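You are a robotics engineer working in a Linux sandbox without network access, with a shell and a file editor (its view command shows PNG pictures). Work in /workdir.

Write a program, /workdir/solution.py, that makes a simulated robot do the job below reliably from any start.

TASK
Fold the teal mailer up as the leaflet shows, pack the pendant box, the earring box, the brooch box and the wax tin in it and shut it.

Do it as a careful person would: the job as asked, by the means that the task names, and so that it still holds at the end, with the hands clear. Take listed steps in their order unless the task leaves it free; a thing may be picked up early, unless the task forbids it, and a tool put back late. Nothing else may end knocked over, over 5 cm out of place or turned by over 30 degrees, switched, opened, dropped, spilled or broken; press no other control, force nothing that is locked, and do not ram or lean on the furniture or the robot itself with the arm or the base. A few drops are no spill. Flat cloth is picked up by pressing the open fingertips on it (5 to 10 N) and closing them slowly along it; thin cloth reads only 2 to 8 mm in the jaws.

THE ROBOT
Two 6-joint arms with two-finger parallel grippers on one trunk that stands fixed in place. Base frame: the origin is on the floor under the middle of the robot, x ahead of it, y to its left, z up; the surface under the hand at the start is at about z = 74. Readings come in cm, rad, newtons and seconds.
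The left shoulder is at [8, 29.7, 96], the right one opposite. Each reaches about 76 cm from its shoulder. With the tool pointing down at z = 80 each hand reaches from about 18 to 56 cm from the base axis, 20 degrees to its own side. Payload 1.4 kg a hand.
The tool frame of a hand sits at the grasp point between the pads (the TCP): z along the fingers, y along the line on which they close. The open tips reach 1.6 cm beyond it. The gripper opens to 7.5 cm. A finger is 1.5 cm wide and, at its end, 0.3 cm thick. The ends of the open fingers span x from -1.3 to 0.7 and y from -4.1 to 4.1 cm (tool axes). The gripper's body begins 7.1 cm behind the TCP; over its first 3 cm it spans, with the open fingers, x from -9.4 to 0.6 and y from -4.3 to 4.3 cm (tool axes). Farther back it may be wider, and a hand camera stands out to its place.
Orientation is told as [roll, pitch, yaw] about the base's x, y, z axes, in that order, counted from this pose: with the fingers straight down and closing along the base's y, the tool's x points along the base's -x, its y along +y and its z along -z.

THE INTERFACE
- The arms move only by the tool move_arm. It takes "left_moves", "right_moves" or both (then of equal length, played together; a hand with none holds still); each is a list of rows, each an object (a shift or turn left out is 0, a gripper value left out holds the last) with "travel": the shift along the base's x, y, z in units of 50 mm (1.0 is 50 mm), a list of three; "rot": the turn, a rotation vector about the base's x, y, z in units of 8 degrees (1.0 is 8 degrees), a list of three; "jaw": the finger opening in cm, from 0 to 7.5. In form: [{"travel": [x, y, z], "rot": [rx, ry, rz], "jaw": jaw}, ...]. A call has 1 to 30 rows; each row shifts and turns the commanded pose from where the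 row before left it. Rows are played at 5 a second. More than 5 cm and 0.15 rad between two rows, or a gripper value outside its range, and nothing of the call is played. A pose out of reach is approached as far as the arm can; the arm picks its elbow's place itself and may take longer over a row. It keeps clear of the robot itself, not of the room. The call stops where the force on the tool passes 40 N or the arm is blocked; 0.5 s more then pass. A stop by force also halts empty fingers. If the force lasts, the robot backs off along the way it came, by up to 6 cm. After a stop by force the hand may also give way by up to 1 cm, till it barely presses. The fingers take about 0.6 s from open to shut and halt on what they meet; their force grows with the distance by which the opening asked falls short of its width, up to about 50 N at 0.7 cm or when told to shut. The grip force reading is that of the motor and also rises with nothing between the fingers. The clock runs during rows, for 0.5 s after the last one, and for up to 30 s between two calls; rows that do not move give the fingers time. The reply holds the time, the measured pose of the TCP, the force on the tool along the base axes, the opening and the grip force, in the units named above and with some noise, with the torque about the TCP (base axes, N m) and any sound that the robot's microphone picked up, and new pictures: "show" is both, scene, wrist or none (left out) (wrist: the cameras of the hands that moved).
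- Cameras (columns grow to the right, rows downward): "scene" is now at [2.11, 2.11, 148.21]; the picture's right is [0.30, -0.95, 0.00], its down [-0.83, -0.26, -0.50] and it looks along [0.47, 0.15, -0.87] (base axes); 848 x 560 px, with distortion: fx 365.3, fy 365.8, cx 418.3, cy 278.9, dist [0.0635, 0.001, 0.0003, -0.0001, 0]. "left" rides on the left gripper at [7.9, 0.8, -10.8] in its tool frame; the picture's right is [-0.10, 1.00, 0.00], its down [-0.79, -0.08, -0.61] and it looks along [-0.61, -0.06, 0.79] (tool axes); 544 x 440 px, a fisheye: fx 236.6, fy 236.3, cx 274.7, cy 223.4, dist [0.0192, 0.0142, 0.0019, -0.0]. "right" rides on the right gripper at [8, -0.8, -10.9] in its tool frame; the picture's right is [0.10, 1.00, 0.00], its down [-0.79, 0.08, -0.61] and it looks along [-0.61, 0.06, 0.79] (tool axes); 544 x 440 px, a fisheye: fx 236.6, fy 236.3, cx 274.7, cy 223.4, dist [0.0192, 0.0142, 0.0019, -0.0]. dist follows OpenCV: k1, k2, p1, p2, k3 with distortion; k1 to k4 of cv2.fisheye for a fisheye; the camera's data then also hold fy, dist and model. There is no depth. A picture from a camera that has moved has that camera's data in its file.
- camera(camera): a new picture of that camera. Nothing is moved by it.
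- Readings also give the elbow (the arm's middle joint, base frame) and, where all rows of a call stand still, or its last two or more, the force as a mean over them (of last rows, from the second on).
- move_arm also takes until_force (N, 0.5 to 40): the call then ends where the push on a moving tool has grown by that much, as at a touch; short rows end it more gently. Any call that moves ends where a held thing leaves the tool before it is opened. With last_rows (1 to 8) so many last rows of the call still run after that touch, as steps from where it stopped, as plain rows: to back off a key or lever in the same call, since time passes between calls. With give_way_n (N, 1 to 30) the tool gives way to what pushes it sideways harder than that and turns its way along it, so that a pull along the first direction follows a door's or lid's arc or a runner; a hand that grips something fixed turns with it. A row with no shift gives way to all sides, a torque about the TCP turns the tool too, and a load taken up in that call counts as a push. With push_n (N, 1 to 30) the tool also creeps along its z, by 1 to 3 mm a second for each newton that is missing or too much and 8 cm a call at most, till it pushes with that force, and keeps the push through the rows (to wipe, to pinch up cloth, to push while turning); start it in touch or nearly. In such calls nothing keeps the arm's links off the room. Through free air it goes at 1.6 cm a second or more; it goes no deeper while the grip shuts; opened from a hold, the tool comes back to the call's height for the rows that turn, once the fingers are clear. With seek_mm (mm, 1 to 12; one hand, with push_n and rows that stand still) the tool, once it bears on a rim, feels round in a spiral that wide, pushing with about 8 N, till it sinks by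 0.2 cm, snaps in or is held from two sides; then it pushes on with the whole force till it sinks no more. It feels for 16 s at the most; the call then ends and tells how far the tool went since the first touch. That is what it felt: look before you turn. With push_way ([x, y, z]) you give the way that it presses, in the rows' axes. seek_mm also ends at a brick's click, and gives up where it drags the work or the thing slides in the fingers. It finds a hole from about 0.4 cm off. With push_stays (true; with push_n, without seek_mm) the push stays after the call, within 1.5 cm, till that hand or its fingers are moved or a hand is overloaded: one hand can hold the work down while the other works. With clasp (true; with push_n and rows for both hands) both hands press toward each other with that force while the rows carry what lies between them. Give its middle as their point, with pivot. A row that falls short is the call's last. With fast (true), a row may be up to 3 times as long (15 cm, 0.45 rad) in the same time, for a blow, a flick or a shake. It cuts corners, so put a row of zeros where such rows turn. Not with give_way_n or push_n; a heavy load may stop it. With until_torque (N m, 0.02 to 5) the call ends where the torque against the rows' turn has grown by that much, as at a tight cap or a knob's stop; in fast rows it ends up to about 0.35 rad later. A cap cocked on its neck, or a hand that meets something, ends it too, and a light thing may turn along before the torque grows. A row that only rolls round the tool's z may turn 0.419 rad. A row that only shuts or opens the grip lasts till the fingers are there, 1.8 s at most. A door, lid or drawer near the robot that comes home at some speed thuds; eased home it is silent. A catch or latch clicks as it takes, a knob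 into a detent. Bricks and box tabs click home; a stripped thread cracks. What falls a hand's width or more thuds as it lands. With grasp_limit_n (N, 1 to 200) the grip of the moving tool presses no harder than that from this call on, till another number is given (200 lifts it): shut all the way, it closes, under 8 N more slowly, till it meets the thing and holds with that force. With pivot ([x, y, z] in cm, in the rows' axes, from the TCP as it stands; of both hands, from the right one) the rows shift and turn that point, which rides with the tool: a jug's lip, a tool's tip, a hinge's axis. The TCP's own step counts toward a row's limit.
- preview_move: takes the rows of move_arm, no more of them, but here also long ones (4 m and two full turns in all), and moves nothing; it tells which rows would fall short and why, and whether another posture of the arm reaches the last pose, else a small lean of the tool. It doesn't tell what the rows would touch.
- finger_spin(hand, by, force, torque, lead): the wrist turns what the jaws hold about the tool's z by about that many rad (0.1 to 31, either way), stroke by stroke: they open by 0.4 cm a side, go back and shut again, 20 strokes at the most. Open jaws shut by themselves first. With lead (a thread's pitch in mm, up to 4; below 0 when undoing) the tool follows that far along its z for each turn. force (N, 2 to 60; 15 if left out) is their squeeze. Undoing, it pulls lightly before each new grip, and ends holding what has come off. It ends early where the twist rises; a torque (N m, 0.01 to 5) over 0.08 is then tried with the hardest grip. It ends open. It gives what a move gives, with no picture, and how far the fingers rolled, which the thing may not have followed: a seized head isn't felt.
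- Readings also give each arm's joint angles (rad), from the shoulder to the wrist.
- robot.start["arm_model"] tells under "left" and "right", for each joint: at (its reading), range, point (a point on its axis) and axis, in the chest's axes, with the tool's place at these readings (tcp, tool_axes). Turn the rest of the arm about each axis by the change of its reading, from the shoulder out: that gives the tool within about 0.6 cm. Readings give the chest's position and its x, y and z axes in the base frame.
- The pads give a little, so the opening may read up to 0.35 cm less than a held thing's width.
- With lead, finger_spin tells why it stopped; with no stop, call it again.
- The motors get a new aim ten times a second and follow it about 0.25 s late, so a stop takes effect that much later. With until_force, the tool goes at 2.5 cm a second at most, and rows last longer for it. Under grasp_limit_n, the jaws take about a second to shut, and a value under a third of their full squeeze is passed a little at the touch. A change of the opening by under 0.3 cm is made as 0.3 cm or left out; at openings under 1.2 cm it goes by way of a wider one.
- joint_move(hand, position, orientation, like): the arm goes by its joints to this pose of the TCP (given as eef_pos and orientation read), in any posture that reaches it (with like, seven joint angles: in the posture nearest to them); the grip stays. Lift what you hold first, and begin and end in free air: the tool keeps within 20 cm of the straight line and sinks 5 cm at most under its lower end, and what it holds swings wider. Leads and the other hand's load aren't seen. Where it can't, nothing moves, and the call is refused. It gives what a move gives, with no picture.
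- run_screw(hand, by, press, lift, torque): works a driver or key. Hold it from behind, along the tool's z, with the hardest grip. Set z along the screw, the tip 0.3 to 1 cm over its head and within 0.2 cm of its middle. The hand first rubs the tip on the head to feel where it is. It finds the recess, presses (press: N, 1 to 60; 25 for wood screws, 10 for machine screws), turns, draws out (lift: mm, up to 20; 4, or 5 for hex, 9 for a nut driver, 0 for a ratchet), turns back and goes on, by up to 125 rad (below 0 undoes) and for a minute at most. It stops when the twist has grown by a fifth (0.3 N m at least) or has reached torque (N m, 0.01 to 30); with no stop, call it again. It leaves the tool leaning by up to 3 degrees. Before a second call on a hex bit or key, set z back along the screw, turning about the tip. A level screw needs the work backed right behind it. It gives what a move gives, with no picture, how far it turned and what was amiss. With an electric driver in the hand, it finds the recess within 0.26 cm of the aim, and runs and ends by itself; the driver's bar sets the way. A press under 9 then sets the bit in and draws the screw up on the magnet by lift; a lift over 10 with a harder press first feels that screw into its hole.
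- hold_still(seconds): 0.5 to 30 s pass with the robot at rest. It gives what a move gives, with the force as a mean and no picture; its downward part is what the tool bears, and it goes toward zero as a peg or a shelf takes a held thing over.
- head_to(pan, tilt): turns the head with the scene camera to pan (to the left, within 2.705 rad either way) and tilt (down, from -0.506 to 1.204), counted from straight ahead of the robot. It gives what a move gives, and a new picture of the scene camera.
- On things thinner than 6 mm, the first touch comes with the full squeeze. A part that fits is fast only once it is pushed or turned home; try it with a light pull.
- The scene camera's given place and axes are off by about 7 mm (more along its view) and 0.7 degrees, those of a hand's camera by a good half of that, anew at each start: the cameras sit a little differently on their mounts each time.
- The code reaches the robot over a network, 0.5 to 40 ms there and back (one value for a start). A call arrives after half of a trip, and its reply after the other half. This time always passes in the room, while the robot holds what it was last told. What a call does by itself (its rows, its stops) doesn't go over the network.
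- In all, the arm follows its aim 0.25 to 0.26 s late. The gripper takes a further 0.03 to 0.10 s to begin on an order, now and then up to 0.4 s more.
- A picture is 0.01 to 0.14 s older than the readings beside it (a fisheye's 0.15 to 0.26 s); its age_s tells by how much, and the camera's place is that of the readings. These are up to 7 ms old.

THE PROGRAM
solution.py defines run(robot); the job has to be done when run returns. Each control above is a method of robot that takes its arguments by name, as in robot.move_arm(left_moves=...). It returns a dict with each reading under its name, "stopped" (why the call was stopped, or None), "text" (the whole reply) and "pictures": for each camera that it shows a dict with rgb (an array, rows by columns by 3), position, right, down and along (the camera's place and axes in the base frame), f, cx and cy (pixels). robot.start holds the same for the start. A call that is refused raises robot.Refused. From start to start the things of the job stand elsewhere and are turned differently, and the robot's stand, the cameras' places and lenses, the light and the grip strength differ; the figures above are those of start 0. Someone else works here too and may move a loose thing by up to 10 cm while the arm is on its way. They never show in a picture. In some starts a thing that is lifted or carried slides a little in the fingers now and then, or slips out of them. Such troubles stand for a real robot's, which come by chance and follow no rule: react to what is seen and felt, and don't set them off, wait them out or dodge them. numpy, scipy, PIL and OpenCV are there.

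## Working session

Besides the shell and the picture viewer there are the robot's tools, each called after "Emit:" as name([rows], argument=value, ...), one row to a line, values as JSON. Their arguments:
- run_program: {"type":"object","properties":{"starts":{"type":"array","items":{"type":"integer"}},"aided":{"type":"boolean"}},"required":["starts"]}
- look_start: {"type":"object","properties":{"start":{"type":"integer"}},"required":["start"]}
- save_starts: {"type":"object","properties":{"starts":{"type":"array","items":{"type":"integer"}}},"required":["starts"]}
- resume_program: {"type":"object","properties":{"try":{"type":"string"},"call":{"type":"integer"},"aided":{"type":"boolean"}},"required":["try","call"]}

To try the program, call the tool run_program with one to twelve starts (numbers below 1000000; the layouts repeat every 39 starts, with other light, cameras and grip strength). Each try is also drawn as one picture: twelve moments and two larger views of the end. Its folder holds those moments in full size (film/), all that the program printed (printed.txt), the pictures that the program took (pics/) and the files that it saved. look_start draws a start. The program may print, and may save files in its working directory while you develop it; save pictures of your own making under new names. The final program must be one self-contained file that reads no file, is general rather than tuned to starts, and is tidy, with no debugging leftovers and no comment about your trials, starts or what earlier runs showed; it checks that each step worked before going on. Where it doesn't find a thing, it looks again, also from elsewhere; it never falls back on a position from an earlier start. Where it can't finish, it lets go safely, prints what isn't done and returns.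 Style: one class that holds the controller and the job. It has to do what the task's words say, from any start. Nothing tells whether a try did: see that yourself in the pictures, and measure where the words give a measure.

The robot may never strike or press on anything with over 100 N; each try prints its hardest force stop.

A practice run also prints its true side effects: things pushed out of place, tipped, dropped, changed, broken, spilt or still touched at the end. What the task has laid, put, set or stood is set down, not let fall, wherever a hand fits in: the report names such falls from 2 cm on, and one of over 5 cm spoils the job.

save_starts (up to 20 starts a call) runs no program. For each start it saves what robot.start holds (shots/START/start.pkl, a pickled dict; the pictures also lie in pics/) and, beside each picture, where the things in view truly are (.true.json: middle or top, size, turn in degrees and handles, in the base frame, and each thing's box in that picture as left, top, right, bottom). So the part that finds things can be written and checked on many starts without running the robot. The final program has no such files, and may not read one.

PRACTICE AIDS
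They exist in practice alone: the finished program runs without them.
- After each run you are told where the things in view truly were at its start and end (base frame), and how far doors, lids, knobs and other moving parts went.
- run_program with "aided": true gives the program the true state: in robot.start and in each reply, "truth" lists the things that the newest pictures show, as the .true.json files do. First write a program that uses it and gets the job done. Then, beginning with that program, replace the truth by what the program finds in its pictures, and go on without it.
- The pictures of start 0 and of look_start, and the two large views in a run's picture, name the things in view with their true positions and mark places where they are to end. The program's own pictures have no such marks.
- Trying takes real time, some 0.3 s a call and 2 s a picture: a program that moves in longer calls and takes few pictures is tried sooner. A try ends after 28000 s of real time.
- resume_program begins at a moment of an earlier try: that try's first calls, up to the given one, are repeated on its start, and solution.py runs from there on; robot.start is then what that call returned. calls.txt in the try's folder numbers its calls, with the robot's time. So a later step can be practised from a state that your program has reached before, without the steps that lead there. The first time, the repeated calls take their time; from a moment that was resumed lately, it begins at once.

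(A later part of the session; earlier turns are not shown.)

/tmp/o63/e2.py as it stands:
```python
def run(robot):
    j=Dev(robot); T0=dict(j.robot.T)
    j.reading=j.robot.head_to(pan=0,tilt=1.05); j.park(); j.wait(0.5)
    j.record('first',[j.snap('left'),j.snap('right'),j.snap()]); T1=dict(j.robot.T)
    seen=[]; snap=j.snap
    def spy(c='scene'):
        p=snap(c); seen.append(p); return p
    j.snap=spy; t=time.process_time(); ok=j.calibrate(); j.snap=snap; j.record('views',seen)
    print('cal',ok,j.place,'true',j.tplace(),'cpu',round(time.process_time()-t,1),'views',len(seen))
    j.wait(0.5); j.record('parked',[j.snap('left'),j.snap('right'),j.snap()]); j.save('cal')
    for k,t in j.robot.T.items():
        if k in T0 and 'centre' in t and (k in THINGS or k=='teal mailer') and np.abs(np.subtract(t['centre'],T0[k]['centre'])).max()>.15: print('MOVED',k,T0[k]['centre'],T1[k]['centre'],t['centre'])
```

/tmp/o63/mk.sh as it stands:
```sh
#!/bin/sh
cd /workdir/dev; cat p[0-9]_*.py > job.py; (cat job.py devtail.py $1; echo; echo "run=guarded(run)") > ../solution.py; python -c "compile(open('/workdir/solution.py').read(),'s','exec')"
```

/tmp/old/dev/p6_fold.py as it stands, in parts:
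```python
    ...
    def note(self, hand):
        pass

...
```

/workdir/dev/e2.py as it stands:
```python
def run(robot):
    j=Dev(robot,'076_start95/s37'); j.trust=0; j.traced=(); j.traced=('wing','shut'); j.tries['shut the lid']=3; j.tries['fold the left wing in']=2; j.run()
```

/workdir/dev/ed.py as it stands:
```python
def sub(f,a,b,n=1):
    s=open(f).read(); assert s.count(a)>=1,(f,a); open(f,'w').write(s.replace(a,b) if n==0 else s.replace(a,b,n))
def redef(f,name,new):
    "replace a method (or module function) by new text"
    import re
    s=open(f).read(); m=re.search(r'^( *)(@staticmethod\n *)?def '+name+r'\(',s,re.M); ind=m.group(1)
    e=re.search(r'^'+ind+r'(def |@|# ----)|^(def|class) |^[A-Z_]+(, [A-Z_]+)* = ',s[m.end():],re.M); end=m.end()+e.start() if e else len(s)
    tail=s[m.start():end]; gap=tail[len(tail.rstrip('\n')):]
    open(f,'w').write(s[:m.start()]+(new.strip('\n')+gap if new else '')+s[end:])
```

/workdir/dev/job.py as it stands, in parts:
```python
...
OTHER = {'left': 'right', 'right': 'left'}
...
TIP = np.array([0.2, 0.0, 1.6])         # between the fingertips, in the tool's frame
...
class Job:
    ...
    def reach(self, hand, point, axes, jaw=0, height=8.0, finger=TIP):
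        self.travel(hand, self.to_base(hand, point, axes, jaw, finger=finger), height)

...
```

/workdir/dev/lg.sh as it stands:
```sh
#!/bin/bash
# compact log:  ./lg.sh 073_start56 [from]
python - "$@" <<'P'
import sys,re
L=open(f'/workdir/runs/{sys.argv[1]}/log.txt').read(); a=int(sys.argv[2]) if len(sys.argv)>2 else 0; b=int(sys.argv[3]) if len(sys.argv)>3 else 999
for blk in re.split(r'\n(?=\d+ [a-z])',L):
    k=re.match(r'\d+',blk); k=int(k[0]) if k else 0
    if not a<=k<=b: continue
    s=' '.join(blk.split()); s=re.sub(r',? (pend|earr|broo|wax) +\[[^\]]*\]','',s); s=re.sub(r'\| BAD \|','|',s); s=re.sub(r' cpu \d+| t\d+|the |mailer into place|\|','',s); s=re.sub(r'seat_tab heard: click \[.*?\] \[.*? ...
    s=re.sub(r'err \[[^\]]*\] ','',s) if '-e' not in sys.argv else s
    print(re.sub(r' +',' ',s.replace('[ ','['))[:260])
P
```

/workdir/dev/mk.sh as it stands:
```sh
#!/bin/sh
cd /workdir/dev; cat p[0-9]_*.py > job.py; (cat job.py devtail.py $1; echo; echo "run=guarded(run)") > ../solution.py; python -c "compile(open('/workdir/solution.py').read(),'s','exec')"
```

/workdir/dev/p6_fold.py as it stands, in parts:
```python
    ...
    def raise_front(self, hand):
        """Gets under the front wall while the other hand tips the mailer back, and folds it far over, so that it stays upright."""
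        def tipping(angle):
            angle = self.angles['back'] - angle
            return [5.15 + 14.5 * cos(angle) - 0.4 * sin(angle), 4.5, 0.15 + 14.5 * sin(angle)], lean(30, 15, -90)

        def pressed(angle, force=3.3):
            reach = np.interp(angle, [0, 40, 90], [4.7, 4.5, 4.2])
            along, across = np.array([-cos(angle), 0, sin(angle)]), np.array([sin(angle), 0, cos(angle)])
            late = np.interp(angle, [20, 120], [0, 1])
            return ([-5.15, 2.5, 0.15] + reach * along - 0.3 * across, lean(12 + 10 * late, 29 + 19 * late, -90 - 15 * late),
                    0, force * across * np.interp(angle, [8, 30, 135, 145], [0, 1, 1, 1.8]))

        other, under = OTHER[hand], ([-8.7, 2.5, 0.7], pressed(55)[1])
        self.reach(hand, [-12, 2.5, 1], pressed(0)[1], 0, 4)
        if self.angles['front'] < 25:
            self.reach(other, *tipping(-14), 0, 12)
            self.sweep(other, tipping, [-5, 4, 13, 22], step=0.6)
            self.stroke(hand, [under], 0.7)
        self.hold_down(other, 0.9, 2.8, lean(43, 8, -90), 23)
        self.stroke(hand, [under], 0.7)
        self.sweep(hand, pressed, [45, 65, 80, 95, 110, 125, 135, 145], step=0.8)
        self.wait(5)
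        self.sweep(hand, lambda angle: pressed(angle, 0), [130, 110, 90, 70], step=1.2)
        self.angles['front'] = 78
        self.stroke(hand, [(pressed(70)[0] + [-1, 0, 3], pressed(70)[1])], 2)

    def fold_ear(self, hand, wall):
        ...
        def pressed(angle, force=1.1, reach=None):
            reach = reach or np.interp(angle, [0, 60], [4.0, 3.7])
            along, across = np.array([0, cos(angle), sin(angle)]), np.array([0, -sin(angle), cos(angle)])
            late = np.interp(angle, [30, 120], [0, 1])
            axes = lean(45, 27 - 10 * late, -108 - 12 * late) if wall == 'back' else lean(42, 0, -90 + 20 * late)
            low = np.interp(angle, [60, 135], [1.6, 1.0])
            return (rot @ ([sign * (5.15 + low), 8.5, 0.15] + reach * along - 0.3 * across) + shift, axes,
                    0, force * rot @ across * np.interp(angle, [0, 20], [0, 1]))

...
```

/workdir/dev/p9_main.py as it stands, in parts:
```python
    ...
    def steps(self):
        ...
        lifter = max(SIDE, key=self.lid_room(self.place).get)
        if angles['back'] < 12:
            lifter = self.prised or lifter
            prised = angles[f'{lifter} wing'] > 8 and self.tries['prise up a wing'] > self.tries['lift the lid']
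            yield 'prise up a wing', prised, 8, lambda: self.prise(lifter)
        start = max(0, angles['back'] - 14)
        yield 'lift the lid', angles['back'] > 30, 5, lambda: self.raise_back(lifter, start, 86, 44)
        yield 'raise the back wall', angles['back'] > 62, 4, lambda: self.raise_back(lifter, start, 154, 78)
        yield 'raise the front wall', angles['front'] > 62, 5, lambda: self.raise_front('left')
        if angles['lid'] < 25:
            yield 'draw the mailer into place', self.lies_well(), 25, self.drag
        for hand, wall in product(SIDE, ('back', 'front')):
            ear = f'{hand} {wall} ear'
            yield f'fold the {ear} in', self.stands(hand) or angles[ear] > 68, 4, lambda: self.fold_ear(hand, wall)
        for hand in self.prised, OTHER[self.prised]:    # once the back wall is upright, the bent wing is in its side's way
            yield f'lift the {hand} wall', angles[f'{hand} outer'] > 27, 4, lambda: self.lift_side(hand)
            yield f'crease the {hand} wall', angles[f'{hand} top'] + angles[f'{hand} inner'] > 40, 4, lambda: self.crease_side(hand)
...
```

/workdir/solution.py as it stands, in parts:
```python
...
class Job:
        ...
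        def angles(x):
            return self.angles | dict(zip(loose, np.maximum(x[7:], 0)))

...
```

```bash
cd /workdir/dev; cat devtail.py; cat mkr.sh tr.sh; cat rec.py | head -60
```

```text
import pickle, time, traceback
np.set_printoptions(precision=2, suppress=True, linewidth=200)
SHORT={'front wall':'front','back wall':'back','lid':'lid','tuck flap':'tuck'}
for _h in SIDE:
    for _a,_b in (('front ear',)*2,('back ear',)*2,('outer wall','outer'),('wall top','top'),('inner wall','inner'),('lid wing','wing')): SHORT[f'{_h} {_a}']=f'{_h} {_b}'
LOGF=open('log.txt','w',buffering=1)
def log(*a): print(*a,file=LOGF)
short=lambda k:k.replace('left ','L').replace('right ','R').replace(' ear','E')
class Spy:
    def __init__(s,rb): s.rb=rb; s.start=rb.start; s.Refused=rb.Refused; s.n=0; s.T={}; s.fresh=set(); s.see(rb.start)
    def see(s,r):
        if 'truth' in r:
            s.fresh=set()
            for t in r['truth']:
                k=t['name'].replace('teal mailer ',''); k=SHORT.get(k,k); s.T[k]=t; s.fresh.add(k)
            if 'back' not in s.fresh and {'lid','teal mailer'}<=s.fresh:
                m=s.T['teal mailer']; d=rz(-m['yaw']-90)@np.subtract(s.T['lid']['centre'],m['centre']); l=s.T['lid']['now']
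                s.T['back']=dict(now=round(np.degrees(np.arctan2(d[2],d[0]-5.15)-np.arctan2(4.98*sin(l),5.32+4.98*cos(l))),1),fake=1); s.fresh.add('back')
            ears=[s.T[k]['centre'][2]-74.15 for k in('left front ear','right front ear') if k in s.fresh]
            if 'front' not in s.fresh and ears and max(ears)<2.3:
                s.T['front']=dict(now=round(np.degrees(np.arcsin(max(ears)/2.75)),1),fake=1); s.fresh.add('front')
    def __getattr__(s,k):
        f=getattr(s.rb,k)
        def g(**kw):
            r=f(**kw); s.n+=1; s.see(r)
            ex=[l[:150] for l in r['text'].split('\n') if l and not l.startswith(('stops so far','t:','left_','right_','chest','head','left joints','right joints'))] if k!='camera' else []
            if ex or r['stopped']:
                st=[x.name for x in traceback.extract_stack() if x.name not in('g','play','follow','stroke','<lambda>','attempt','run')]
                log(f'  [{s.n}]',st[-1],*(ex or [r['stopped']]),r['left_force'],r['right_force'])
            return r
        return g
class Dev(Job):
    trust=False; trace=False; stop_at=None; traced=()
    def __init__(s,robot,state=None):
        spy=Spy(robot); Job.__init__(s,spy); s.k=0; s.last={}
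        if state:
            d=pickle.load(open('/workdir/runs/'+state+'.pkl','rb')); spy.n=d.pop('n'); spy.T.update(d.pop('T',{})); s.__dict__.update(d)
            for h in SIDE:
                was=s.read_pose(h); keep=s.reading; s.reading=robot.start; now=s.read_pose(h); s.reading=keep
                if np.linalg.norm(now[0]-was[0])>.3: log('aim shifted',h,(now[0]-was[0]).round(1)); s.aim[h]=(s.aim[h][0]+now[0]-was[0],now[1]@was[1].T@s.aim[h][1])
            s.reading=robot.start
    def state(s):
        d={k:v for k,v in s.__dict__.items() if k not in('robot','fit','pics','union','trust','trace','traced','stop_at') and not callable(v)}; d['n']=s.robot.n; d['T']=dict(s.robot.T)
        d['reading']={k:v for k,v in s.reading.items() if k not in('pictures','truth')}; return d
    def save(s,name): pickle.dump(s.state(),open(name+'.pkl','wb'))
    def A(s,*names):
        T=s.robot.T; return ' '.join(f"{short(k)}={T[k]['now']}" for k in names if k in s.robot.fresh)
    def tplace(s,fresh=None):
        T=s.robot.T; fresh=fresh or s.robot.fresh; m=T['teal mailer']; ang={k:T[k]['now'] for k in PANELS if k in T and 'now' in T[k]}; poses=fold(ang)
        A=[[0,0]];B=[m['centre'][:2]]
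        C={'front':(-7.82,0),'back':(7.81,0),'lid':(15.45,0),'tuck':(22.76,0),**{f'{h} {n}':(u,v*g) for h,g in SIDE.items() for n,u,v in(('outer',0,11.48),('top',0,14.47),('inner',0,17.4))}}
        for k,c in C.items():
            if k in fresh and 'fake' not in T[k] and PANELS[k][0] in fresh|{'floor'}: A.append((poses[k][0]@[*c,.15]+poses[k][1])[:2]); B.append(T[k]['centre'][:2])
        A=np.array(A);B=np.array(B); a=A-A.mean(0); b=B-B.mean(0)
        yaw=np.degrees(np.arctan2((a[:,0]*b[:,1]-a[:,1]*b[:,0]).sum(),(a*b).sum())) if len(A)>2 else m['yaw']+90
        return np.r_[m['centre'][:2],yaw]
    def note(s,h):
        if s.trace==2: Job.snap(s)
        T=s.robot.T; seen=s.__dict__.setdefault('seen',{})
        ch=[k for k in PANELS if k in s.robot.fresh and 'now' in T[k] and abs(T[k]['now']-seen.get(k,0))>1.5]
        for k in ch: seen[k]=T[k]['now']
        pl=()
        if 'teal mailer' in T:
            m=T['teal mailer']; pl=(*m['centre'][:2],m['yaw']+90); old=s.__dict__.get('pl',(0,0,0)); pl=s.__dict__.update(pl=pl) or pl if np.abs(np.subtract(pl,old)*[1,1,.15]).max()>.25 else ()
        st=[x for x in traceback.extract_stack() if x.name not in('note','play','follow','stroke','sweep','reach')][-1]
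        log(f"    [{s.robot.n}] t{s.reading["t"]:.1f} {st.name[:9]} {h[0]} {s.where(h).round(1)} g{s.reading[h+'_finger_gap']:.1f}/{s.reading[h+'_gripper_force']:.0f} F{np.round(s.reading[h+'_force'])}",s.A(*ch),*pl)
    def snap(s,cam='scene'):
        p=Job.snap(s,cam); s.__dict__.setdefault('pics',[]).append(p); s.__dict__.setdefault('union',set()).update(s.robot.fresh); s.pics=s.pics[-3:]
        return p
    def pack_pics(s,pics): return [{k:(cv2.imencode('.png',v)[1] if k=='rgb' else v) for k,v in p.items() if k not in('teal','wood','card','balanced')} for p in pics]
    def find_thing(s,p,name,near=(50,0),within=70):
        r=Job.find_thing(s,p,name,near,within)
        if within<10:
            t=s.robot.T.get(name); tr=None if t is None else np.r_[t['centre'][:2],t['yaw']]+s.off
            pickle.dump(dict(s.state(),pics=s.pack_pics([p]),name=name,near=near,got=r,true=tr),open(f'pick{s.k:02}.pkl','wb'))
            log('  wrist',name,'was',near.round(1),'got',r if r is None else r.round(1),'true',tr if tr is None else tr.round(1))
        return r
    def look(s):
        s.union=set(); before=s.state(); before.update(place=s.place.copy(),angles=dict(s.angles),backdrop=dict(s.backdrop)); t=time.process_time(); err=None
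        if s.trust==2:
            s.wait(0.5); [s.evidence(s.snap(c)) for c in('scene',*SIDE)]; s.misfit=0
        else:
            try: Job.look(s)
            except Trouble as e: err=e
        T=s.robot.T; U=s.union; tr={k:T[k]['now'] for k in CREASES if k in U}; tp=None; o=''
        if 'teal mailer' in U:
            tp=s.tplace(U)
            if 'off' not in s.__dict__: s.off=wrap(s.place-tp)
            tp=tp+s.off; o=f' err {wrap(s.place-tp).round(1)}'
        things={k:np.r_[T[k]['centre'][:2],T[k]['yaw']]+s.off for k in THINGS if k in U}
        rec=dict(before,pics=s.pack_pics(s.pics),true_angles=tr,true_place=tp,true_things=things,T=dict(T),got=(s.place.copy(),dict(s.angles),dict(s.things)))
        pickle.dump(rec,open(f'rec{s.k:02}.pkl','wb'))
        ch=[k for k in CREASES if abs(tr.get(k,s.angles[k])-s.last.get(k,0))>2.5]
        for k in ch: s.last[k]=tr.get(k,s.angles[k])
        o+=' | '+' '.join(f'{short(k)}={s.last[k]:.0f}'+'?'*(k not in tr) for k in ch)
        if s.trust!=2:
            bad=[f'{short(k)} {s.angles[k]:.0f}/{tr[k]:.0f}' for k in tr if abs(tr[k]-s.angles[k])>5]
            if not s.packed:
                bad+=[f'{k[:4]} none' for k in THINGS if k not in s.things]
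                bad+=[f'{k[:4]} {d.round(1)}' for k in things if k in s.things for d in [np.r_[(s.things[k]-things[k])[:2],((s.things[k]-things[k])[2]+90)%180-90 if k!='wax tin' else 0]] if (np.abs(d)>[.6,.6,8]).any()]
            if bad: o+=' | BAD '+', '.join(bad)
            o+=f' | fit {s.misfit:.3f} cpu {time.process_time()-t:.0f}'+(' FAILED' if err else '')
        if s.trust:
            s.place=tp; s.angles={**(before['angles'] if s.trust==2 else s.angles),**tr}; s.things.update(things)
        elif err: raise err
        s.save(f's{s.k:02}')
        log(f'   [{s.robot.n}] t{s.reading["t"]:.0f} P{s.place.round(1)}'+o)
    def attempt(s,what,action):
        if s.stop_at and s.stop_at in what: raise Trouble('stop here')
        s.k+=1; log(f'{s.k} {what}'+f' #{s.tries[what]}'*(s.tries[what]>0))
        def act():
            try: action()
            except Trouble as e:
                log('  TROUBLE',str(e)[:110],' > '.join(f'{x.name}:{x.lineno}' for x in traceback.extract_tb(e.__traceback__)[2:5])); raise
        s.trace=2*any(k in what for k in s.traced); Job.attempt(s,what,act)
    def play(s,paths,**o):
        try: Job.play(s,paths,**o)
        finally:
            if s.trace and s.place is not None: s.note(next(iter(paths)))

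def guarded(f):
    def run(robot):
        try: f(robot)
        except Trouble as e:
            tb=traceback.extract_tb(e.__traceback__); print('TROUBLE',str(e)[:90],' > '.join(f'{x.name}:{x.lineno}' for x in tb[1:]))
    return run
#!/bin/bash
# ./mkr.sh 067_start17/s26 [extra python]
cat > e2.py <<EOF
def run(robot):
    j=Dev(robot,'$1'); j.trust=0; j.traced=(); ${2:-pass}; j.run()
EOF
./mk.sh e2.py
#!/bin/bash
grep -v " travel \| let_go\| bear" /workdir/runs/$1/log.txt | sed -E 's/ t[0-9.]+ / /; s/ +/ /g; s/g0.0\/4. //; s/^ \[[0-9]+\] [a-z_]+ ([lr]) / \1/' | sed -E "${2:-s/(L|R)(frontE|backE|outer|top|inner)=[0-9.]+//g}" | cut -c1-110
import pickle,glob,cv2,numpy as np
from job import *
np.set_printoptions(precision=2,suppress=True,linewidth=200)
def load(f,cls=Job):
    d=pickle.load(open(f if f[0]=='/' else '/workdir/runs/'+f+'.pkl','rb'))
    j=cls.__new__(cls); j.__dict__.update(leaflet=np.zeros((0,3)),backdrop={},boxed=False); j.__dict__.update(d); j.angles=dict(j.angles); j.things=dict(j.things)
    for p in d['pics']: p['rgb']=cv2.imdecode(p['rgb'],1); j.colour_maps(p)
    if 'offsets' not in d or any(not isinstance(v,tuple) for v in d['backdrop'].values()):
        j.offsets=np.zeros(4); j.backdrop={}
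        run=f.split('/')[0].replace('066','065')
        if 'rec' in f and 'rec00' not in f: j0,p0,_=load(run+'/rec00'); [j0.evidence(p) for p in p0]; j.backdrop=j0.backdrop
        if not len(j.leaflet): j.leaflet=np.array([[75,0,74.]])
    return j,d['pics'],d
def tile(ims,n,f='/tmp/m.png'):
    h=max(i.shape[0] for i in ims); w=max(i.shape[1] for i in ims)
    ims=[np.pad(i if i.ndim==3 else np.dstack([i]*3),((0,h-i.shape[0]),(0,w-i.shape[1]),(0,0))) for i in ims]; ims+=[ims[0]*0]*(-len(ims)%n)
    cv2.imwrite(f,np.clip(np.vstack([np.hstack(ims[i:i+n]) for i in range(0,len(ims),n)]),0,255).astype(np.uint8)[...,::-1])
def plan(p,sc=4,z=74,x=(95,10),y=(55,-60),key='rgb'):
    X,Y=np.meshgrid(np.arange(x[0],x[1],-1/sc),np.arange(y[0],y[1],-1/sc),indexing='ij'); return sample(p[key],project(p,np.stack([X,Y,X*0+z],-1))).copy()
```

```bash
cd /workdir/dev; grep -n -A6 "^9 \|^11 \|^14 \|^20 " ../runs/085_start78/log.txt | cut -c1-330 | head -50; ls ../runs/085_start78 | head -20; ls ../runs/085_start78/film; sed -n 150,170p ../runs/085_start78/calls.txt | cut -c1-150
```

```text
20:9 raise the front wall
21-   [168] t352 P[ 42.1  -0.1 -13.9] err [0.1 0.  0.1] | front=29 back=71? lid=3? | fit 0.020 cpu 7
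22-10 push the mailer into place #3
23-   [175] t371 P[40.7 -0.5 -3.8] err [0.1 0.1 0.1] |  | fit 0.021 cpu 7
24:11 raise the front wall #1
25-  [181] sweep stopped in row 15 (right hand): the force on the tool passed its limit at 40 N (the readings are from after the stop); the commanded pose is now the m [-0.4, 0.6, 1.0] [-1.4, -1.3, 3.9]
26-  TROUBLE a move was cut short (stopped in row 15 (right hand): the force on the tool passed its limit at 40 N (the read raise_front:1094 > sweep:1050 > stroke:491
27-   [187] t404 P[ 42.3  -0.8 -11.3] err [0.2 0.  0.1] | front=67? | fit 0.025 cpu 12
28-12 draw the mailer into place
29-   [196] t431 P[41.4  0.2 -1.3] err [ 0.2  0.  -0. ] |  | fit 0.026 cpu 7
30-13 fold the left back ear in
--
32:14 fold the left front ear in
33-  [215] sweep stopped in row 5 (left hand): the force on the tool passed its limit at 43 N (the readings are from after the stop); the commanded pose is now the mea [-1.5, 3.6, 8.2] [-0.7, -0.1, 1.2]
34-  TROUBLE a move was cut short (stopped in row 5 (left hand): the force on the tool passed its limit at 43 N (the readin fold_ear:1116 > sweep:1050 > stroke:491
35-   [221] t498 P[41.8  0.7 -1.6] err [0.1 0.  0.2] |  | fit 0.026 cpu 4
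36-15 fold the left front ear in #1
37-   [235] t536 P[41.8  0.8 -1.6] err [0.2 0.1 0.1] | front=65? LfrontE=81 | fit 0.026 cpu 3
38-16 fold the right back ear in
--
46:20 roll the left wall in
47-   [342] t774 P[41.9  0.7 -2.4] err [ 0.3  0.  -0.1] | front=68? back=82? RfrontE=73 Louter=52 Ltop=49 Linner=65 Lwing=6 | BAD Ltop 26/49, Linner 89/65 | fit 0.027 cpu 9
48-21 roll the left wall in #1
49-   [386] t854 P[42.6  0.7 -3.3] err [ 0.3  0.  -0.3] | LbackE=72? | BAD Ltop 68/48, Linner 45/65 | fit 0.027 cpu 12
50-22 roll the left wall in #2
51-   [430] t936 P[43.   0.8 -4.5] err [ 0.3  0.1 -0.3] | LbackE=78? | BAD Ltop 67/48, Linner 45/65 | fit 0.028 cpu 11
52-23 draw the mailer into place #1
calls.txt
film
film.png
log.txt
pick01.pkl
pick02.pkl
pics
printed.txt
rec00.pkl
rec01.pkl
rec02.pkl
rec03.pkl
rec04.pkl
rec05.pkl
rec06.pkl
rec07.pkl
rec08.pkl
rec09.pkl
rec10.pkl
rec11.pkl
00_0s.png
01_64s.png
02_105s.png
03_195s.png
04_282s.png
05_426s.png
06_498s.png
07_606s.png
08_687s.png
09_854s.png
10_962s.png
11_1037s.png
150 304.4 s camera
151 315.0 s move_arm
152 318.3 s move_arm
153 322.1 s move_arm
154 323.6 s move_arm
155 325.7 s move_arm
156 327.7 s move_arm
157 328.8 s move_arm
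158 329.5 s move_arm
159 333.1 s move_arm
160 338.6 s hold_still
161 340.7 s move_arm
162 341.6 s move_arm
163 345.8 s move_arm
164 351.1 s move_arm
165 352.1 s hold_still
166 352.1 s camera
167 352.1 s camera
168 352.2 s camera
169 362.6 s move_arm
170 366.5 s move_arm
```

```bash
cd /workdir/dev; for r in ../runs/0{69,70,71,72,73,76,85}_start*; do [ -f $r/log.txt ] && { echo $(basename $r); ./lg.sh $(basename $r) | grep "raise front\|roll \|sweep stopped" | cut -c1-170; }; done
```

```text
069_start17
070_start17
071_start17
072_start17
073_start43
11 raise front wall [198] P[41.2 -0.7 0.2] front=78? back=67? lid=3? fit 0.011
18 roll left wall in [307] click [313] P[41.6 0.2 3.6] front=87? back=89? LfrontE=89 LbackE=90? Louter=89 Ltop=87 Linner=93 Lwing=12 fit 0.011
23 roll right wall in [382] click [388] P[41.1 -0.8 -0.5] RfrontE=89 RbackE=89 Router=90 Ltop=91 Rtop=84 Linner=88 Rinner=95 BAD Rtop 90/84, Rinner 90/95 fit 0.013
073_start49
18 raise front wall [248] P[41.4 -0.2 -0.8] front=79? back=67? fit 0.037
25 roll left wall in [368] P[35. 28.3 2.1] front=81 back=81 LfrontE=90 LbackE=90 Louter=90 Ltop=66 Linner=114 BAD front 70/81, tuck 34/-0, LfrontE 17/90, RfrontE 11/76, L
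073_start56
17 raise front wall [240] P[42.7 0.3 -0.2] front=81? back=67? BAD Lwing 6/0 fit 0.036
24 roll left wall in [350] click [356] P[42.2 0.8 0.4] front=88? back=88? LfrontE=89 LbackE=92? Louter=90 Ltop=82 Linner=97 BAD Ltop 90/82, Linner 90/97 fit 0.035
28 roll right wall in [409] seat_tab stopped in row 10 (right hand): held thing left tool; commanded pose is now measured one [0.0, -0.2, 0.4] [-1.3, -0.5, -0.3]
076_start47
11 raise front wall [191] P[41.3 0.4 1.8] front=82? back=67? lid=2? fit 0.033
18 roll right wall in [300] click [306] P[41.4 0.3 1.8] front=88? back=88? RfrontE=89 RbackE=87? Router=90 Rtop=81 Rinner=98 Rwing=12 BAD Rtop 94/81, Rinner 90/98 fit 0.0
23 roll left wall in [391] click [397] P[41.2 -1. -3.3] LfrontE=89 RfrontE=90? LbackE=89 Louter=90 Ltop=80 Linner=99 BAD Ltop 90/80, Rtop 101/92, Linner 90/99 fit 0.039
076_start73
23 raise front wall [289] P[41.2 0.4 2.9] front=80? back=69? lid=0? fit 0.014
30 roll left wall in [415] click [421] P[41. 0.3 5.3] front=87? back=88? LfrontE=89 LbackE=90? Louter=90 Ltop=81 Linner=98 BAD Ltop 91/81, Linner 89/98 fit 0.014
35 roll right wall in [489] click [495] P[42.1 0.1 -1. ] LfrontE=90? RfrontE=89 RbackE=89 Router=90 Rtop=80 Rinner=99 BAD Rtop 96/80, Rinner 90/99 fit 0.016
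076_start88
23 raise front wall [293] P[42.1 -0.7 0. ] front=81? back=67? fit 0.028
30 roll left wall in [403] click [409] P[41.8 -0.5 2.2] front=88? back=88? LfrontE=89 LbackE=89? Louter=90 Ltop=83 Linner=97 Lwing=9 BAD Ltop 95/83 fit 0.028
34 roll right wall in [470] click [476] P[40.4 -0.7 0.8] LfrontE=93? RfrontE=89 RbackE=89 Router=90 Ltop=92 Rtop=81 Linner=87 Rinner=98 BAD Rtop 90/81, Rinner 89/98 fit 0
076_start95
14 raise front wall [219] P[41.6 0.2 -5.8] front=81? back=67? lid=3? Lwing=3? fit 0.029
17 fold left front ear in [247] sweep stopped in row 19 (left hand): force on tool passed its limit at 43 N (readings are from after stop); commanded pose is now me [0.0,
24 roll right wall in [359] click [365] P[41.5 -0.9 -1.4] front=88? back=89? RfrontE=89 RbackE=89? Router=90 Rtop=81 Rinner=98 Rwing=6 BAD Rtop 90/81, Rinner 90/98 fit 0.
28 roll left wall in [450] P[41.1 -1.9 -5.6] LfrontE=89 LbackE=89 Louter=89 Ltop=72 Linner=101 BAD Ltop 94/72, Linner 90/101 fit 0.032
30 roll left wall in #1 [483] click [489] P[42. -1. -1.] LfrontE=89 LbackE=89 Louter=90 Ltop=80 Rtop=91 Linner=100 Rinner=88 BAD Ltop 96/80, Rtop 98/91, Linner 90/100 fit
085_start100
11 raise front wall [198] P[42.2 1. -10.6] front=37 back=69? Rwing=0 fit 0.023
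14 raise front wall #1 [227] P[42. -0.8 -6.3] front=79? fit 0.027
22 roll left wall in [348] click [354] P[40.6 1.1 -1.6] front=88? back=86? LfrontE=89 LbackE=86? Louter=90 Ltop=80 Linner=99 Lwing=12 BAD Ltop 95/80, Linner 91/99 fit 0.0
26 roll right wall in [408] click [418] P[40.6 1.4 -1.7] LfrontE=92? RfrontE=89 RbackE=89 Router=90 Ltop=92 Rtop=80 Linner=87 Rinner=99 BAD Rtop 90/80 fit 0.028
085_start74
11 raise front wall [204] P[41.2 0.2 -0. ] front=80? back=67? fit 0.024
18 roll left wall in [315] click [321] P[40.6 -0. 1.8] front=88? back=88? LfrontE=89 LbackE=89? Louter=90 Ltop=81 Linner=98 BAD Ltop 96/81, Linner 90/98 fit 0.024
23 roll right wall in [384] click [394] P[41.2 -0.7 2.2] LfrontE=96? RfrontE=89 RbackE=89 Router=90 Ltop=91 Rtop=82 Linner=89 Rinner=98 BAD Rtop 97/82, Linner 94/89, Rinn
085_start78
9 raise front wall [168] P[42.1 -0.1 -13.9] front=29 back=71? lid=3? fit 0.020
11 raise front wall #1 [181] sweep stopped in row 15 (right hand): force on tool passed its limit at 40 N (readings are from after stop); commanded pose is now m [-0.4, 0
14 fold left front ear in [215] sweep stopped in row 5 (left hand): force on tool passed its limit at 43 N (readings are from after stop); commanded pose is now mea [-1.5
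20 roll left wall in [342] P[41.9 0.7 -2.4] front=68? back=82? RfrontE=73 Louter=52 Ltop=49 Linner=65 Lwing=6 BAD Ltop 26/49, Linner 89/65 fit 0.027
21 roll left wall in #1 [386] P[42.6 0.7 -3.3] LbackE=72? BAD Ltop 68/48, Linner 45/65 fit 0.027
22 roll left wall in #2 [430] P[43. 0.8 -4.5] LbackE=78? BAD Ltop 67/48, Linner 45/65 fit 0.028
24 roll left wall in #3 [483] P[43. 0.1 -1. ] RfrontE=69 LbackE=80? BAD Ltop 70/48, Linner 43/65 fit 0.029
085_start91
12 raise front wall [208] P[43.6 -0.9 -11.8] front=22 back=67? fit 0.014
15 raise front wall #1 [240] P[43.7 -1. -9.4] front=72? fit 0.022
23 roll left wall in [384] P[42.8 0.6 -1.2] front=72? back=79? RfrontE=68 RbackE=64? Louter=52 Ltop=34 Linner=72 BAD LfrontE 84/78, Ltop 79/34, Linner 25/72 fit 0.020
26 roll left wall in #1 [424] seat_tab stopped in row 3 (left hand): held thing left tool; commanded pose is now measured one [0.7, 1.0, 0.4] [0.0, -0.6, 0.7] [457] P[43.
28 fold right front ear in #2 [471] sweep stopped in row 5 (right hand): force on tool passed its limit at 47 N (readings are from after stop); commanded pose is now me [
30 roll left wall in #2 [503] seat_tab stopped in row 3 (left hand): held thing left tool; commanded pose is now measured one [-0.4, 0.8, 1.0] [-0.4, 0.3, 1.3] [536] P[43
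```

```bash
cd /workdir/dev; ./mkr.sh 085_start78/s08 "j.traced=('front wall',); j.stop_at='push'"; cat e2.py
```

```text
def run(robot):
    j=Dev(robot,'085_start78/s08'); j.trust=0; j.traced=(); j.traced=('front wall',); j.stop_at='push'; j.run()
```

Emit:
resume_program(try="085_start78", call=150, aided=true)

```text
start 78: the program ran to its end; ended at 1178 s after 409 calls; force stops 0; side effects: none; picture: runs/086_start78/film.png
truly, at the start (base frame, cm): teal mailer middle [36.8, 8.3, 74.1], turned -95.0 degrees; pendant box middle [53.7, 33.1, 74.9], turned 94.0 degrees; teal mailer inside top [37.2, 8.2, 74.3], turned -95.0 degrees; earring box middle [40.8, -16.1, 74.9], turned -132.0 degrees; brooch box middle [50.2, -15.8, 74.9], turned 177.0 degrees; wax tin middle [46.0, 35.4, 74.8], turned 90.0 degrees; teal mailer left inner wall middle [38.2, 25.6, 74.1], turned to -0.0 degrees (shut 90.0, open 0.0); teal mailer left wall top middle [38.0, 22.7, 74.1], turned to -0.0 degrees (shut 90.0, open 0.0); teal mailer left outer wall middle [37.8, 19.7, 74.1], turned to -0.0 degrees (shut 90.0, open 0.0); teal mailer left front ear middle [30.1, 19.6, 74.1], turned to -0.0 degrees (shut 90.0, open 0.0); teal mailer right front ear middle [28.3, -1.8, 74.1], turned to -0.0 degrees (shut 90.0, open 0.0); teal mailer right wall top middle [35.7, -6.2, 74.1], turned to -0.0 degrees (shut 90.0, open 0.0); teal mailer right inner wall middle [35.4, -9.0, 74.1], turned to -0.0 degrees (shut 90.0, open 0.0); teal mailer right outer wall middle [35.9, -3.2, 74.1], turned to -0.0 degrees (shut 90.0, open 0.0); teal mailer left back ear middle [45.3, 18.3, 74.1], turned to 0.0 degrees (shut 90.0, open 0.0); teal mailer front wall middle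 [29.1, 8.9, 74.1], turned to 0.0 degrees (shut 90.0, open 0.0)
truly, at the end (base frame, cm): teal mailer left wall top middle [41.5, 9.8, 79.5], turned to 89.8 degrees (shut 90.0, open 0.0); teal mailer left outer wall middle [41.5, 10.1, 76.8], turned to 89.5 degrees (shut 90.0, open 0.0); teal mailer left inner wall middle [41.5, 9.4, 76.9], turned to 89.4 degrees (shut 90.0, open 0.0); teal mailer right wall top middle [41.9, -7.3, 79.4], turned to 92.5 degrees (shut 90.0, open 0.0); teal mailer right outer wall middle [41.9, -7.6, 76.8], turned to 89.5 degrees (shut 90.0, open 0.0); teal mailer right inner wall middle [41.8, -6.9, 76.9], turned to 86.8 degrees (shut 90.0, open 0.0); teal mailer right lid wing middle [41.9, -6.5, 77.3], turned to 88.8 degrees (shut 90.0, open 0.0); teal mailer front wall middle [36.5, 1.1, 76.8], turned to 89.2 degrees (shut 90.0, open 0.0); teal mailer tuck flap middle [36.8, 1.2, 76.7], turned to 88.1 degrees (shut 90.0, open 0.0); teal mailer lid middle [41.7, 1.2, 79.2], turned to 91.4 degrees (shut 90.0, open 0.0); teal mailer back wall middle [46.8, 1.3, 76.8], turned to 91.3 degrees (shut 90.0, open 0.0)
truly, parts that move: teal mailer left inner wall turns from 90 (shut) to 0 (open) degrees: -0 at the start, -0 to 111.1 on the way, 89.4 at the end; teal mailer left wall top turns from 90 (shut) to 0 (open) degrees: -0 at the start, -0 to 99.2 on the way, 89.8 at the end; teal mailer left outer wall turns from 90 (shut) to 0 (open) degrees: -0 at the start, -0 to 90.5 on the way, 89.5 at the end; teal mailer left front ear turns from 90 (shut) to 0 (open) degrees: -0 at the start, -2.7 to 135.4 on the way, 89.4 at the end; teal mailer right front ear turns from 90 (shut) to 0 (open) degrees: -0 at the start, -2.7 to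 135.3 on the way, 89.4 at the end; teal mailer right wall top turns from 90 (shut) to 0 (open) degrees: -0 at the start, -0 to 99.3 on the way, 92.5 at the end; teal mailer right inner wall turns from 90 (shut) to 0 (open) degrees: -0 at the start, -0 to 110.4 on the way, 86.8 at the end; teal mailer right outer wall turns from 90 (shut) to 0 (open) degrees: -0 at the start, -0 to 90.5 on the way, 89.5 at the end
The mailer is folded, packed and shut.
```

```bash
cd /workdir/dev; grep -B0 -A24 "raise the front wall$" ../runs/086_start78/log.txt | cut -c1-170; ./lg.sh 086_start78 10
```

```text
9 raise the front wall
    [152] t308.2 travel l [-12.    2.5   1. ] g0.0/35 F[-0. -0.  2.] back=76.2 40.5 0.0 -3.0
    [154] t311.6 travel r [ 4.8  4.7 14.6] g0.0/39 F[-1. -1. -0.] lid=5.9 Lwing=17.7
    [156] t315.4 raise_fro r [13.5  4.5 12. ] g0.0/38 F[-6. -2. -0.] back=70.5 40.9 0.0 -2.0
    [158] t317.0 raise_fro l [-8.7  2.4  0.8] g0.0/34 F[-0. -1.  1.] 
    [160] t319.2 travel r [1.2 2.4 1.7] g0.0/39 F[ 0. -0.  2.] back=68.8
    [162] t321.2 bear r [1.6 2.5 0.8] g0.0/38 F[ 0. -1.  9.] front=6.6 Router=1.9
    [164] t322.4 bear r [1.2 3.1 0. ] g0.0/38 F[ 1.  0. 19.] front=15.9
    [166] t323.2 raise_fro l [-9.1  2.5  0.4] g0.0/34 F[-1. -0.  0.] 
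    [168] t326.8 raise_fro l [-2.5  3.   2. ] g0.0/34 F[-10.   1.   7.] front=135.7 LfrontE=-1.9 RfrontE=-1.9 Router=0.2 41.3 -0.1 -7.0
    [171] t334.5 raise_fro l [-6.8  2.5  4.1] g0.0/34 F[ 0.  0. -1.] front=78.7
    [173] t335.5 raise_fro l [-7.9  2.5  7. ] g0.0/34 F[-0.  1. -0.] 
    [175] t339.7 travel l [-14.1  33.9  19.4] g0.0/34 F[-0. -0.  0.] 
    [177] t345.1 travel r [-11.6  34.2  19.5] g0.0/38 F[-0. -1.  0.] 
   [181] t346 P[41.5 -0.2 -6.6] err [0.2 0.  0.1] | front=78? back=71? lid=3? | fit 0.024 cpu 8
10 draw the mailer into place
   [190] t369 P[42.2  0.1  0. ] err [0.1 0.  0.1] |  | fit 0.026 cpu 4
11 fold the left back ear in
   [204] t409 P[42.2  0.1  0. ] err [0.1 0.  0.1] | LbackE=78? | fit 0.027 cpu 5
12 fold the left front ear in
   [218] t448 P[42.2  0.1  0. ] err [0.2 0.  0.1] | front=75? LfrontE=78 | fit 0.027 cpu 4
13 fold the right back ear in
   [232] t488 P[42.2  0.1  0. ] err [0.1 0.1 0.1] | lid=6? RbackE=80? | fit 0.027 cpu 4
14 fold the right front ear in
   [246] t527 P[42.2  0.1  0. ] err [0.1 0.1 0. ] | RfrontE=78 | fit 0.026 cpu 4
10 draw [190] P[42.2 0.1 0. ] fit 0.026
11 fold left back ear in [204] P[42.2 0.1 0. ] LbackE=78? fit 0.027
12 fold left front ear in [218] P[42.2 0.1 0. ] front=75? LfrontE=78 fit 0.027
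13 fold right back ear in [232] P[42.2 0.1 0. ] lid=6? RbackE=80? fit 0.027
14 fold right front ear in [246] P[42.2 0.1 0. ] RfrontE=78 fit 0.026
15 lift left wall [262] P[42.4 -0.2 -0.2] back=73? Louter=48 BAD Linner 8/1 fit 0.029
16 crease left wall [281] P[42.4 -0.1 -0. ] lid=3? Louter=36 Ltop=52 BAD Ltop 46/52, Linner 9/1 fit 0.031
17 roll left wall in [300] click [306] P[42.4 -0.1 0.4] front=87? back=90? LfrontE=89 LbackE=90? Louter=90 Ltop=79 Linner=100 Lwing=12 BAD Ltop 91/79, Linner 93/100 fit 0.025
18 press left tab home [314] P[42.4 -0.1 0.5] Ltop=94 Linner=85 BAD Linner 92/85 fit 0.025
19 lift right wall [330] P[42.8 -0. 1.2] LfrontE=93? RfrontE=84 RbackE=84 Router=48 BAD Linner 90/85, Rinner 9/1 fit 0.029
20 crease right wall [349] P[42.5 -0.3 2.2] Router=39 Rtop=50 BAD Linner 92/87 fit 0.030
21 roll right wall in [366] click [372] P[42.3 -0.3 1.4] RfrontE=89 RbackE=89 Router=90 Rtop=81 Rinner=98 BAD Rtop 93/81, Rinner 91/98 fit 0.029
22 press right tab home [380] P[42.3 -0.3 1.3] Rtop=95 Rinner=84 BAD Rinner 91/84 fit 0.029
23 pack pendant box wrist pendant box was [53.6 33.2 93.7] got [53.5 33.3 93.8] true [53.8 32.9 94.5] [396] P[42.5 -0.3 1.2] BAD Rinner 91/84 fit 0.036
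24 pack earring box wrist earring box was [48.3 -31. 88.3] got [47.9 -30.8 89.8] true [47.8 -30.8 -90.5] [412] P[42.5 -0.3 1.3] BAD Rinner 91/84 fit 0.036
25 pack brooch box wrist brooch box was [38.3 -31.3 90.2] got [38. -31.1 90.4] true [37.9 -31.1 89.5] [428] P[42.5 -0.3 1.2] BAD Rinner 91/84 fit 0.035
26 pack wax tin wrist wax tin was [45.9 35.4 -4.4] got [45.8 35.4 -3.8] true [46.1 35.2 90.5] [444] P[42.5 -0.3 1.3] BAD Rinner 91/84 fit 0.036
27 fold left wing in [467] P[42.7 -0.3 0.3] Lwing=88 fit 0.038
28 fold right wing in [490] P[42.7 0.9 -0.7] back=92? Ltop=91 Linner=88 Lwing=81 Rwing=21 fit 0.042
29 fold right wing in #1 [513] P[42.9 0.8 -0.1] Lwing=87 Rwing=85 fit 0.038
30 bend tuck flap [529] P[42.9 0.8 -0.1] tuck=47 fit 0.041
31 shut lid [559] P[42.1 1.1 1.7] lid=91 tuck=88 Rwing=89 fit 0.060
```

```bash
cd /workdir/dev; cat > /tmp/e.py <<'EOF'
from ed import *
sub('p6_fold.py',"return ([-5.15, 2.5, 0.15] + reach","return ([-5.15, -2.5, 0.15] + reach")
sub('p6_fold.py',"([-8.7, 2.5, 0.7], pressed(55)[1])","([-8.7, -2.5, 0.7], pressed(55)[1])")
sub('p6_fold.py',"self.reach(hand, [-12, 2.5, 1], pressed(0)[1], 0, 4)","self.reach(hand, [-12, -2.5, 1], pressed(0)[1], 0, 4)")
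sub('p6_fold.py',"low = np.interp(angle, [60, 135], [1.6, 1.0])","low = np.interp(angle, [-25, 0, 60, 135], [2.6, 1.8, 1.6, 1.0])")
EOF
PYTHONPATH=. python /tmp/e.py; grep -n "2\.5, " p6_fold.py | head; cat > /tmp/x.py <<'EOF'
def sweep(s,h,b,angles,finger=TIP,step=1.2):
    for a in angles: Job.sweep(s,h,b,[a],finger,step); s.note(OTHER[h])
EOF
./mkr.sh 085_start78/s08 "j.traced=('front wall',); j.stop_at='ear'; j.sweep=lambda h,b,A,finger=TIP,step=1.2:[Job.sweep(j,h,b,[a],finger,step) for a in A]"; cat e2.py
```

```text
27:        for angle in np.linspace(start + 2.5, 24, 4):
70:            return ([-5.15, -2.5, 0.15] + reach * along - 0.3 * across, lean(12 + 10 * late, 29 + 19 * late, -90 - 15 * late),
73:        other, under = OTHER[hand], ([-8.7, -2.5, 0.7], pressed(55)[1])
74:        self.reach(hand, [-12, -2.5, 1], pressed(0)[1], 0, 4)
166:        self.stroke(hand, [clamped(45, 103), clamped(33, 95), clamped(33, 95, 2.5), clamped(33, 95, 2.5), clamped(33, 97, 2.5, 7.5)],
def run(robot):
    j=Dev(robot,'085_start78/s08'); j.trust=0; j.traced=(); j.traced=('front wall',); j.stop_at='ear'; j.sweep=lambda h,b,A,finger=TIP,step=1.2:[Job.sweep(j,h,b,[a],finger,step) for a in A]; j.run()
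```

Emit:
resume_program(try="085_start78", call=150, aided=true)

```text
start 78: the program ran to its end; ended at 354 s after 57 calls; force stops 0; side effects: none; picture: runs/087_start78/film.png
truly, at the start (base frame, cm): teal mailer middle [36.8, 8.3, 74.1], turned -95.0 degrees; pendant box middle [53.7, 33.1, 74.9], turned 94.0 degrees; teal mailer inside top [37.2, 8.2, 74.3], turned -95.0 degrees; earring box middle [40.8, -16.1, 74.9], turned -132.0 degrees; brooch box middle [50.2, -15.8, 74.9], turned 177.0 degrees; wax tin middle [46.0, 35.4, 74.8], turned 90.0 degrees; teal mailer left inner wall middle [38.2, 25.6, 74.1], turned to -0.0 degrees (shut 90.0, open 0.0); teal mailer left wall top middle [38.0, 22.7, 74.1], turned to -0.0 degrees (shut 90.0, open 0.0); teal mailer left outer wall middle [37.8, 19.7, 74.1], turned to -0.0 degrees (shut 90.0, open 0.0); teal mailer left front ear middle [30.1, 19.6, 74.1], turned to -0.0 degrees (shut 90.0, open 0.0); teal mailer right front ear middle [28.3, -1.8, 74.1], turned to -0.0 degrees (shut 90.0, open 0.0); teal mailer right wall top middle [35.7, -6.2, 74.1], turned to -0.0 degrees (shut 90.0, open 0.0); teal mailer right inner wall middle [35.4, -9.0, 74.1], turned to -0.0 degrees (shut 90.0, open 0.0); teal mailer right outer wall middle [35.9, -3.2, 74.1], turned to -0.0 degrees (shut 90.0, open 0.0); teal mailer left back ear middle [45.3, 18.3, 74.1], turned to 0.0 degrees (shut 90.0, open 0.0); teal mailer front wall middle [29.1, 8.9, 74.1], turned to 0.0 degrees (shut 90.0, open 0.0)
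truly, at the end (base frame, cm): teal mailer middle [40.6, -0.1, 74.1], turned -92.0 degrees; pendant box middle [53.7, 33.1, 74.9], turned 94.0 degrees; teal mailer inside top [41.0, -0.1, 74.3], turned -92.0 degrees; earring box middle [47.7, -30.6, 74.9], turned -91.0 degrees; brooch box middle [37.8, -30.9, 74.9], turned 89.0 degrees; wax tin middle [46.0, 35.4, 74.8], turned 90.0 degrees; teal mailer right inner wall middle [39.9, -17.5, 74.3], turned to -0.0 degrees (shut 90.0, open 0.0); teal mailer left inner wall middle [41.3, 17.3, 74.2], turned to -0.0 degrees (shut 90.0, open 0.0); teal mailer right front ear middle [34.6, -10.6, 76.6], turned to -0.8 degrees (shut 90.0, open 0.0); teal mailer left front ear middle [35.5, 10.8, 76.6], turned to -0.7 degrees (shut 90.0, open 0.0); teal mailer right wall top middle [40.0, -14.6, 74.2], turned to 0.4 degrees (shut 90.0, open 0.0); teal mailer left wall top middle [41.2, 14.4, 74.2], turned to -0.0 degrees (shut 90.0, open 0.0); teal mailer right outer wall middle [40.1, -11.6, 74.2], turned to 0.6 degrees (shut 90.0, open 0.0); teal mailer left outer wall middle [41.0, 11.4, 74.2], turned to 0.2 degrees (shut 90.0, open 0.0); teal mailer right lid wing middle [48.8, -10.0, 83.9], turned to 0.0 degrees (shut 90.0, open 0.0); teal mailer left lid wing middle [49.0, 9.1, 84.1], turned to 17.7 degrees (shut 90.0, open 0.0)
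truly, parts that move: teal mailer left inner wall turns from 90 (shut) to 0 (open) degrees: -0 at the start, -0 to -0 on the way, -0 at the end; teal mailer left wall top turns from 90 (shut) to 0 (open) degrees: -0 at the start, -0 to -0 on the way, -0 at the end; teal mailer left outer wall turns from 90 (shut) to 0 (open) degrees: -0 at the start, -0 to 0.2 on the way, 0.2 at the end; teal mailer left front ear turns from 90 (shut) to 0 (open) degrees: -0 at the start, -14.7 to -0 on the way, -0.7 at the end; teal mailer right front ear turns from 90 (shut) to 0 (open) degrees: -0 at the start, -14.7 to 1.2 on the way, -0.8 at the end; teal mailer right wall top turns from 90 (shut) to 0 (open) degrees: -0 at the start, -0 to 0.5 on the way, 0.4 at the end; teal mailer right inner wall turns from 90 (shut) to 0 (open) degrees: -0 at the start, -0 to -0 on the way, -0 at the end; teal mailer right outer wall turns from 90 (shut) to 0 (open) degrees: -0 at the start, -0 to 1.5 on the way, 0.6 at the end
Not done: fold the left back ear in, and all that follows it (stop here).
```

```bash
cd /workdir/dev; cut -c1-150 ../runs/087_start78/log.txt
```

```text
9 raise the front wall
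    [152] t308.6 travel l [-12.1  -2.5   1. ] g0.0/34 F[-1.  0.  1.] back=76.2 40.5 0.0 -3.0
    [154] t312.0 travel r [ 4.8  4.7 14.7] g0.0/38 F[-2. -2.  0.] lid=5.9 Lwing=17.7
    [156] t313.4 <lambda> r [ 7.2  4.6 14.5] g0.0/38 F[-3. -1. -0.] 
    [158] t314.7 <lambda> r [ 9.4  4.6 14. ] g0.0/38 F[-3. -0. -0.] back=71.1
    [160] t316.1 <lambda> r [11.5  4.4 13.1] g0.0/38 F[-3. -1. -0.] 
    [162] t317.5 <lambda> r [13.4  4.5 11.9] g0.0/39 F[-3. -2. -0.]  40.9 0.0 -2.0
    [164] t319.1 raise_fro l [-8.7 -2.5  0.8] g0.0/34 F[-0.  1.  1.] 
    [166] t321.2 travel r [1.2 2.5 1.8] g0.0/39 F[0. 1. 2.] back=69.2
    [168] t323.2 bear r [1.7 2.6 0.8] g0.0/38 F[2. 0. 7.] front=6.2
    [170] t324.6 bear r [1.1 3.2 0. ] g0.0/39 F[ 1.  0. 19.] front=17.0 40.6 0.0 -2.0
    [172] t325.4 raise_fro l [-9.1 -2.4  0.5] g0.0/34 F[-2.  1.  2.] 
    [174] t326.5 <lambda> l [-8.5 -2.3  2.9] g0.0/34 F[-2.  0. -5.] front=38.4
    [176] t327.5 <lambda> l [-7.4 -2.3  3.7] g0.0/34 F[-2. -2. -4.] front=55.3
    [178] t328.5 <lambda> l [-6.5 -2.3  4. ] g0.0/34 F[-5.  1. -0.] front=68.1
    [180] t329.4 <lambda> l [-5.3 -2.2  4.1] g0.0/35 F[-5.  1.  1.] front=87.3
    [182] t330.4 <lambda> l [-4.1 -2.4  4.1] g0.0/34 F[-4.  0.  1.] front=105.4
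    [184] t331.4 <lambda> l [-3.2 -2.3  3.6] g0.0/34 F[-4.  1.  3.] front=122.0
    [186] t332.2 <lambda> l [-2.6 -2.4  3.1] g0.0/34 F[-6.  0.  2.] front=134.1
    [188] t332.9 <lambda> l [-2.3 -2.3  2.7] g0.0/34 F[-10.   2.  11.] front=140.2 LfrontE=-9.7 RfrontE=-9.7
    [191] t339.4 <lambda> l [-2.9 -2.4  3.5] g0.0/34 F[-0. -1.  0.] front=127.1 LfrontE=-0.7 RfrontE=-0.8
    [193] t340.4 <lambda> l [-3.9 -2.4  4.2] g0.0/34 F[-0. -0. -1.] front=108.0
    [195] t341.4 <lambda> l [-5.4 -2.4  4.3] g0.0/34 F[ 0.  1. -2.] front=88.5
    [197] t342.4 <lambda> l [-6.9 -2.5  4.2] g0.0/34 F[-0.  0. -1.] front=82.3
    [199] t343.3 raise_fro l [-8.  -2.6  7. ] g0.0/34 F[ 1. -1. -1.] 
    [201] t347.5 travel l [-14.2  33.9  19.4] g0.0/34 F[1. 0. 0.] 
    [203] t352.9 travel r [-11.7  34.2  19.3] g0.0/39 F[ 1. -0. -0.] 
   [207] t354 P[40.9 -0.3 -1.6] err [0.2 0.  0.2] | front=81? back=69? | fit 0.023 cpu 8
```

```bash
cd /workdir/dev; cat > /tmp/e.py <<'EOF'
from ed import *
sub('p9_main.py',"""        yield 'raise the front wall', angles['front'] > 62, 5,""","""        upright = 62 if self.tries['raise the front wall'] > 2 or self.tries['fold the left back ear in'] else 74
        yield 'raise the front wall', angles['front'] > upright, 6,""")
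sub('devtail.py',"if s.stop_at and s.stop_at in what: raise","if s.stop_at and (s.k>=s.stop_at if isinstance(s.stop_at,int) else s.stop_at in what): raise")
EOF
PYTHONPATH=. python /tmp/e.py; ./mkr.sh 085_start78/s19 "j.traced=('roll',); j.stop_at=21"; grep -n "upright =" -A1 ../solution.py
```

```text
1476:        upright = 62 if self.tries['raise the front wall'] > 2 or self.tries['fold the left back ear in'] else 74
1477-        yield 'raise the front wall', angles['front'] > upright, 6, lambda: self.raise_front('left')
```

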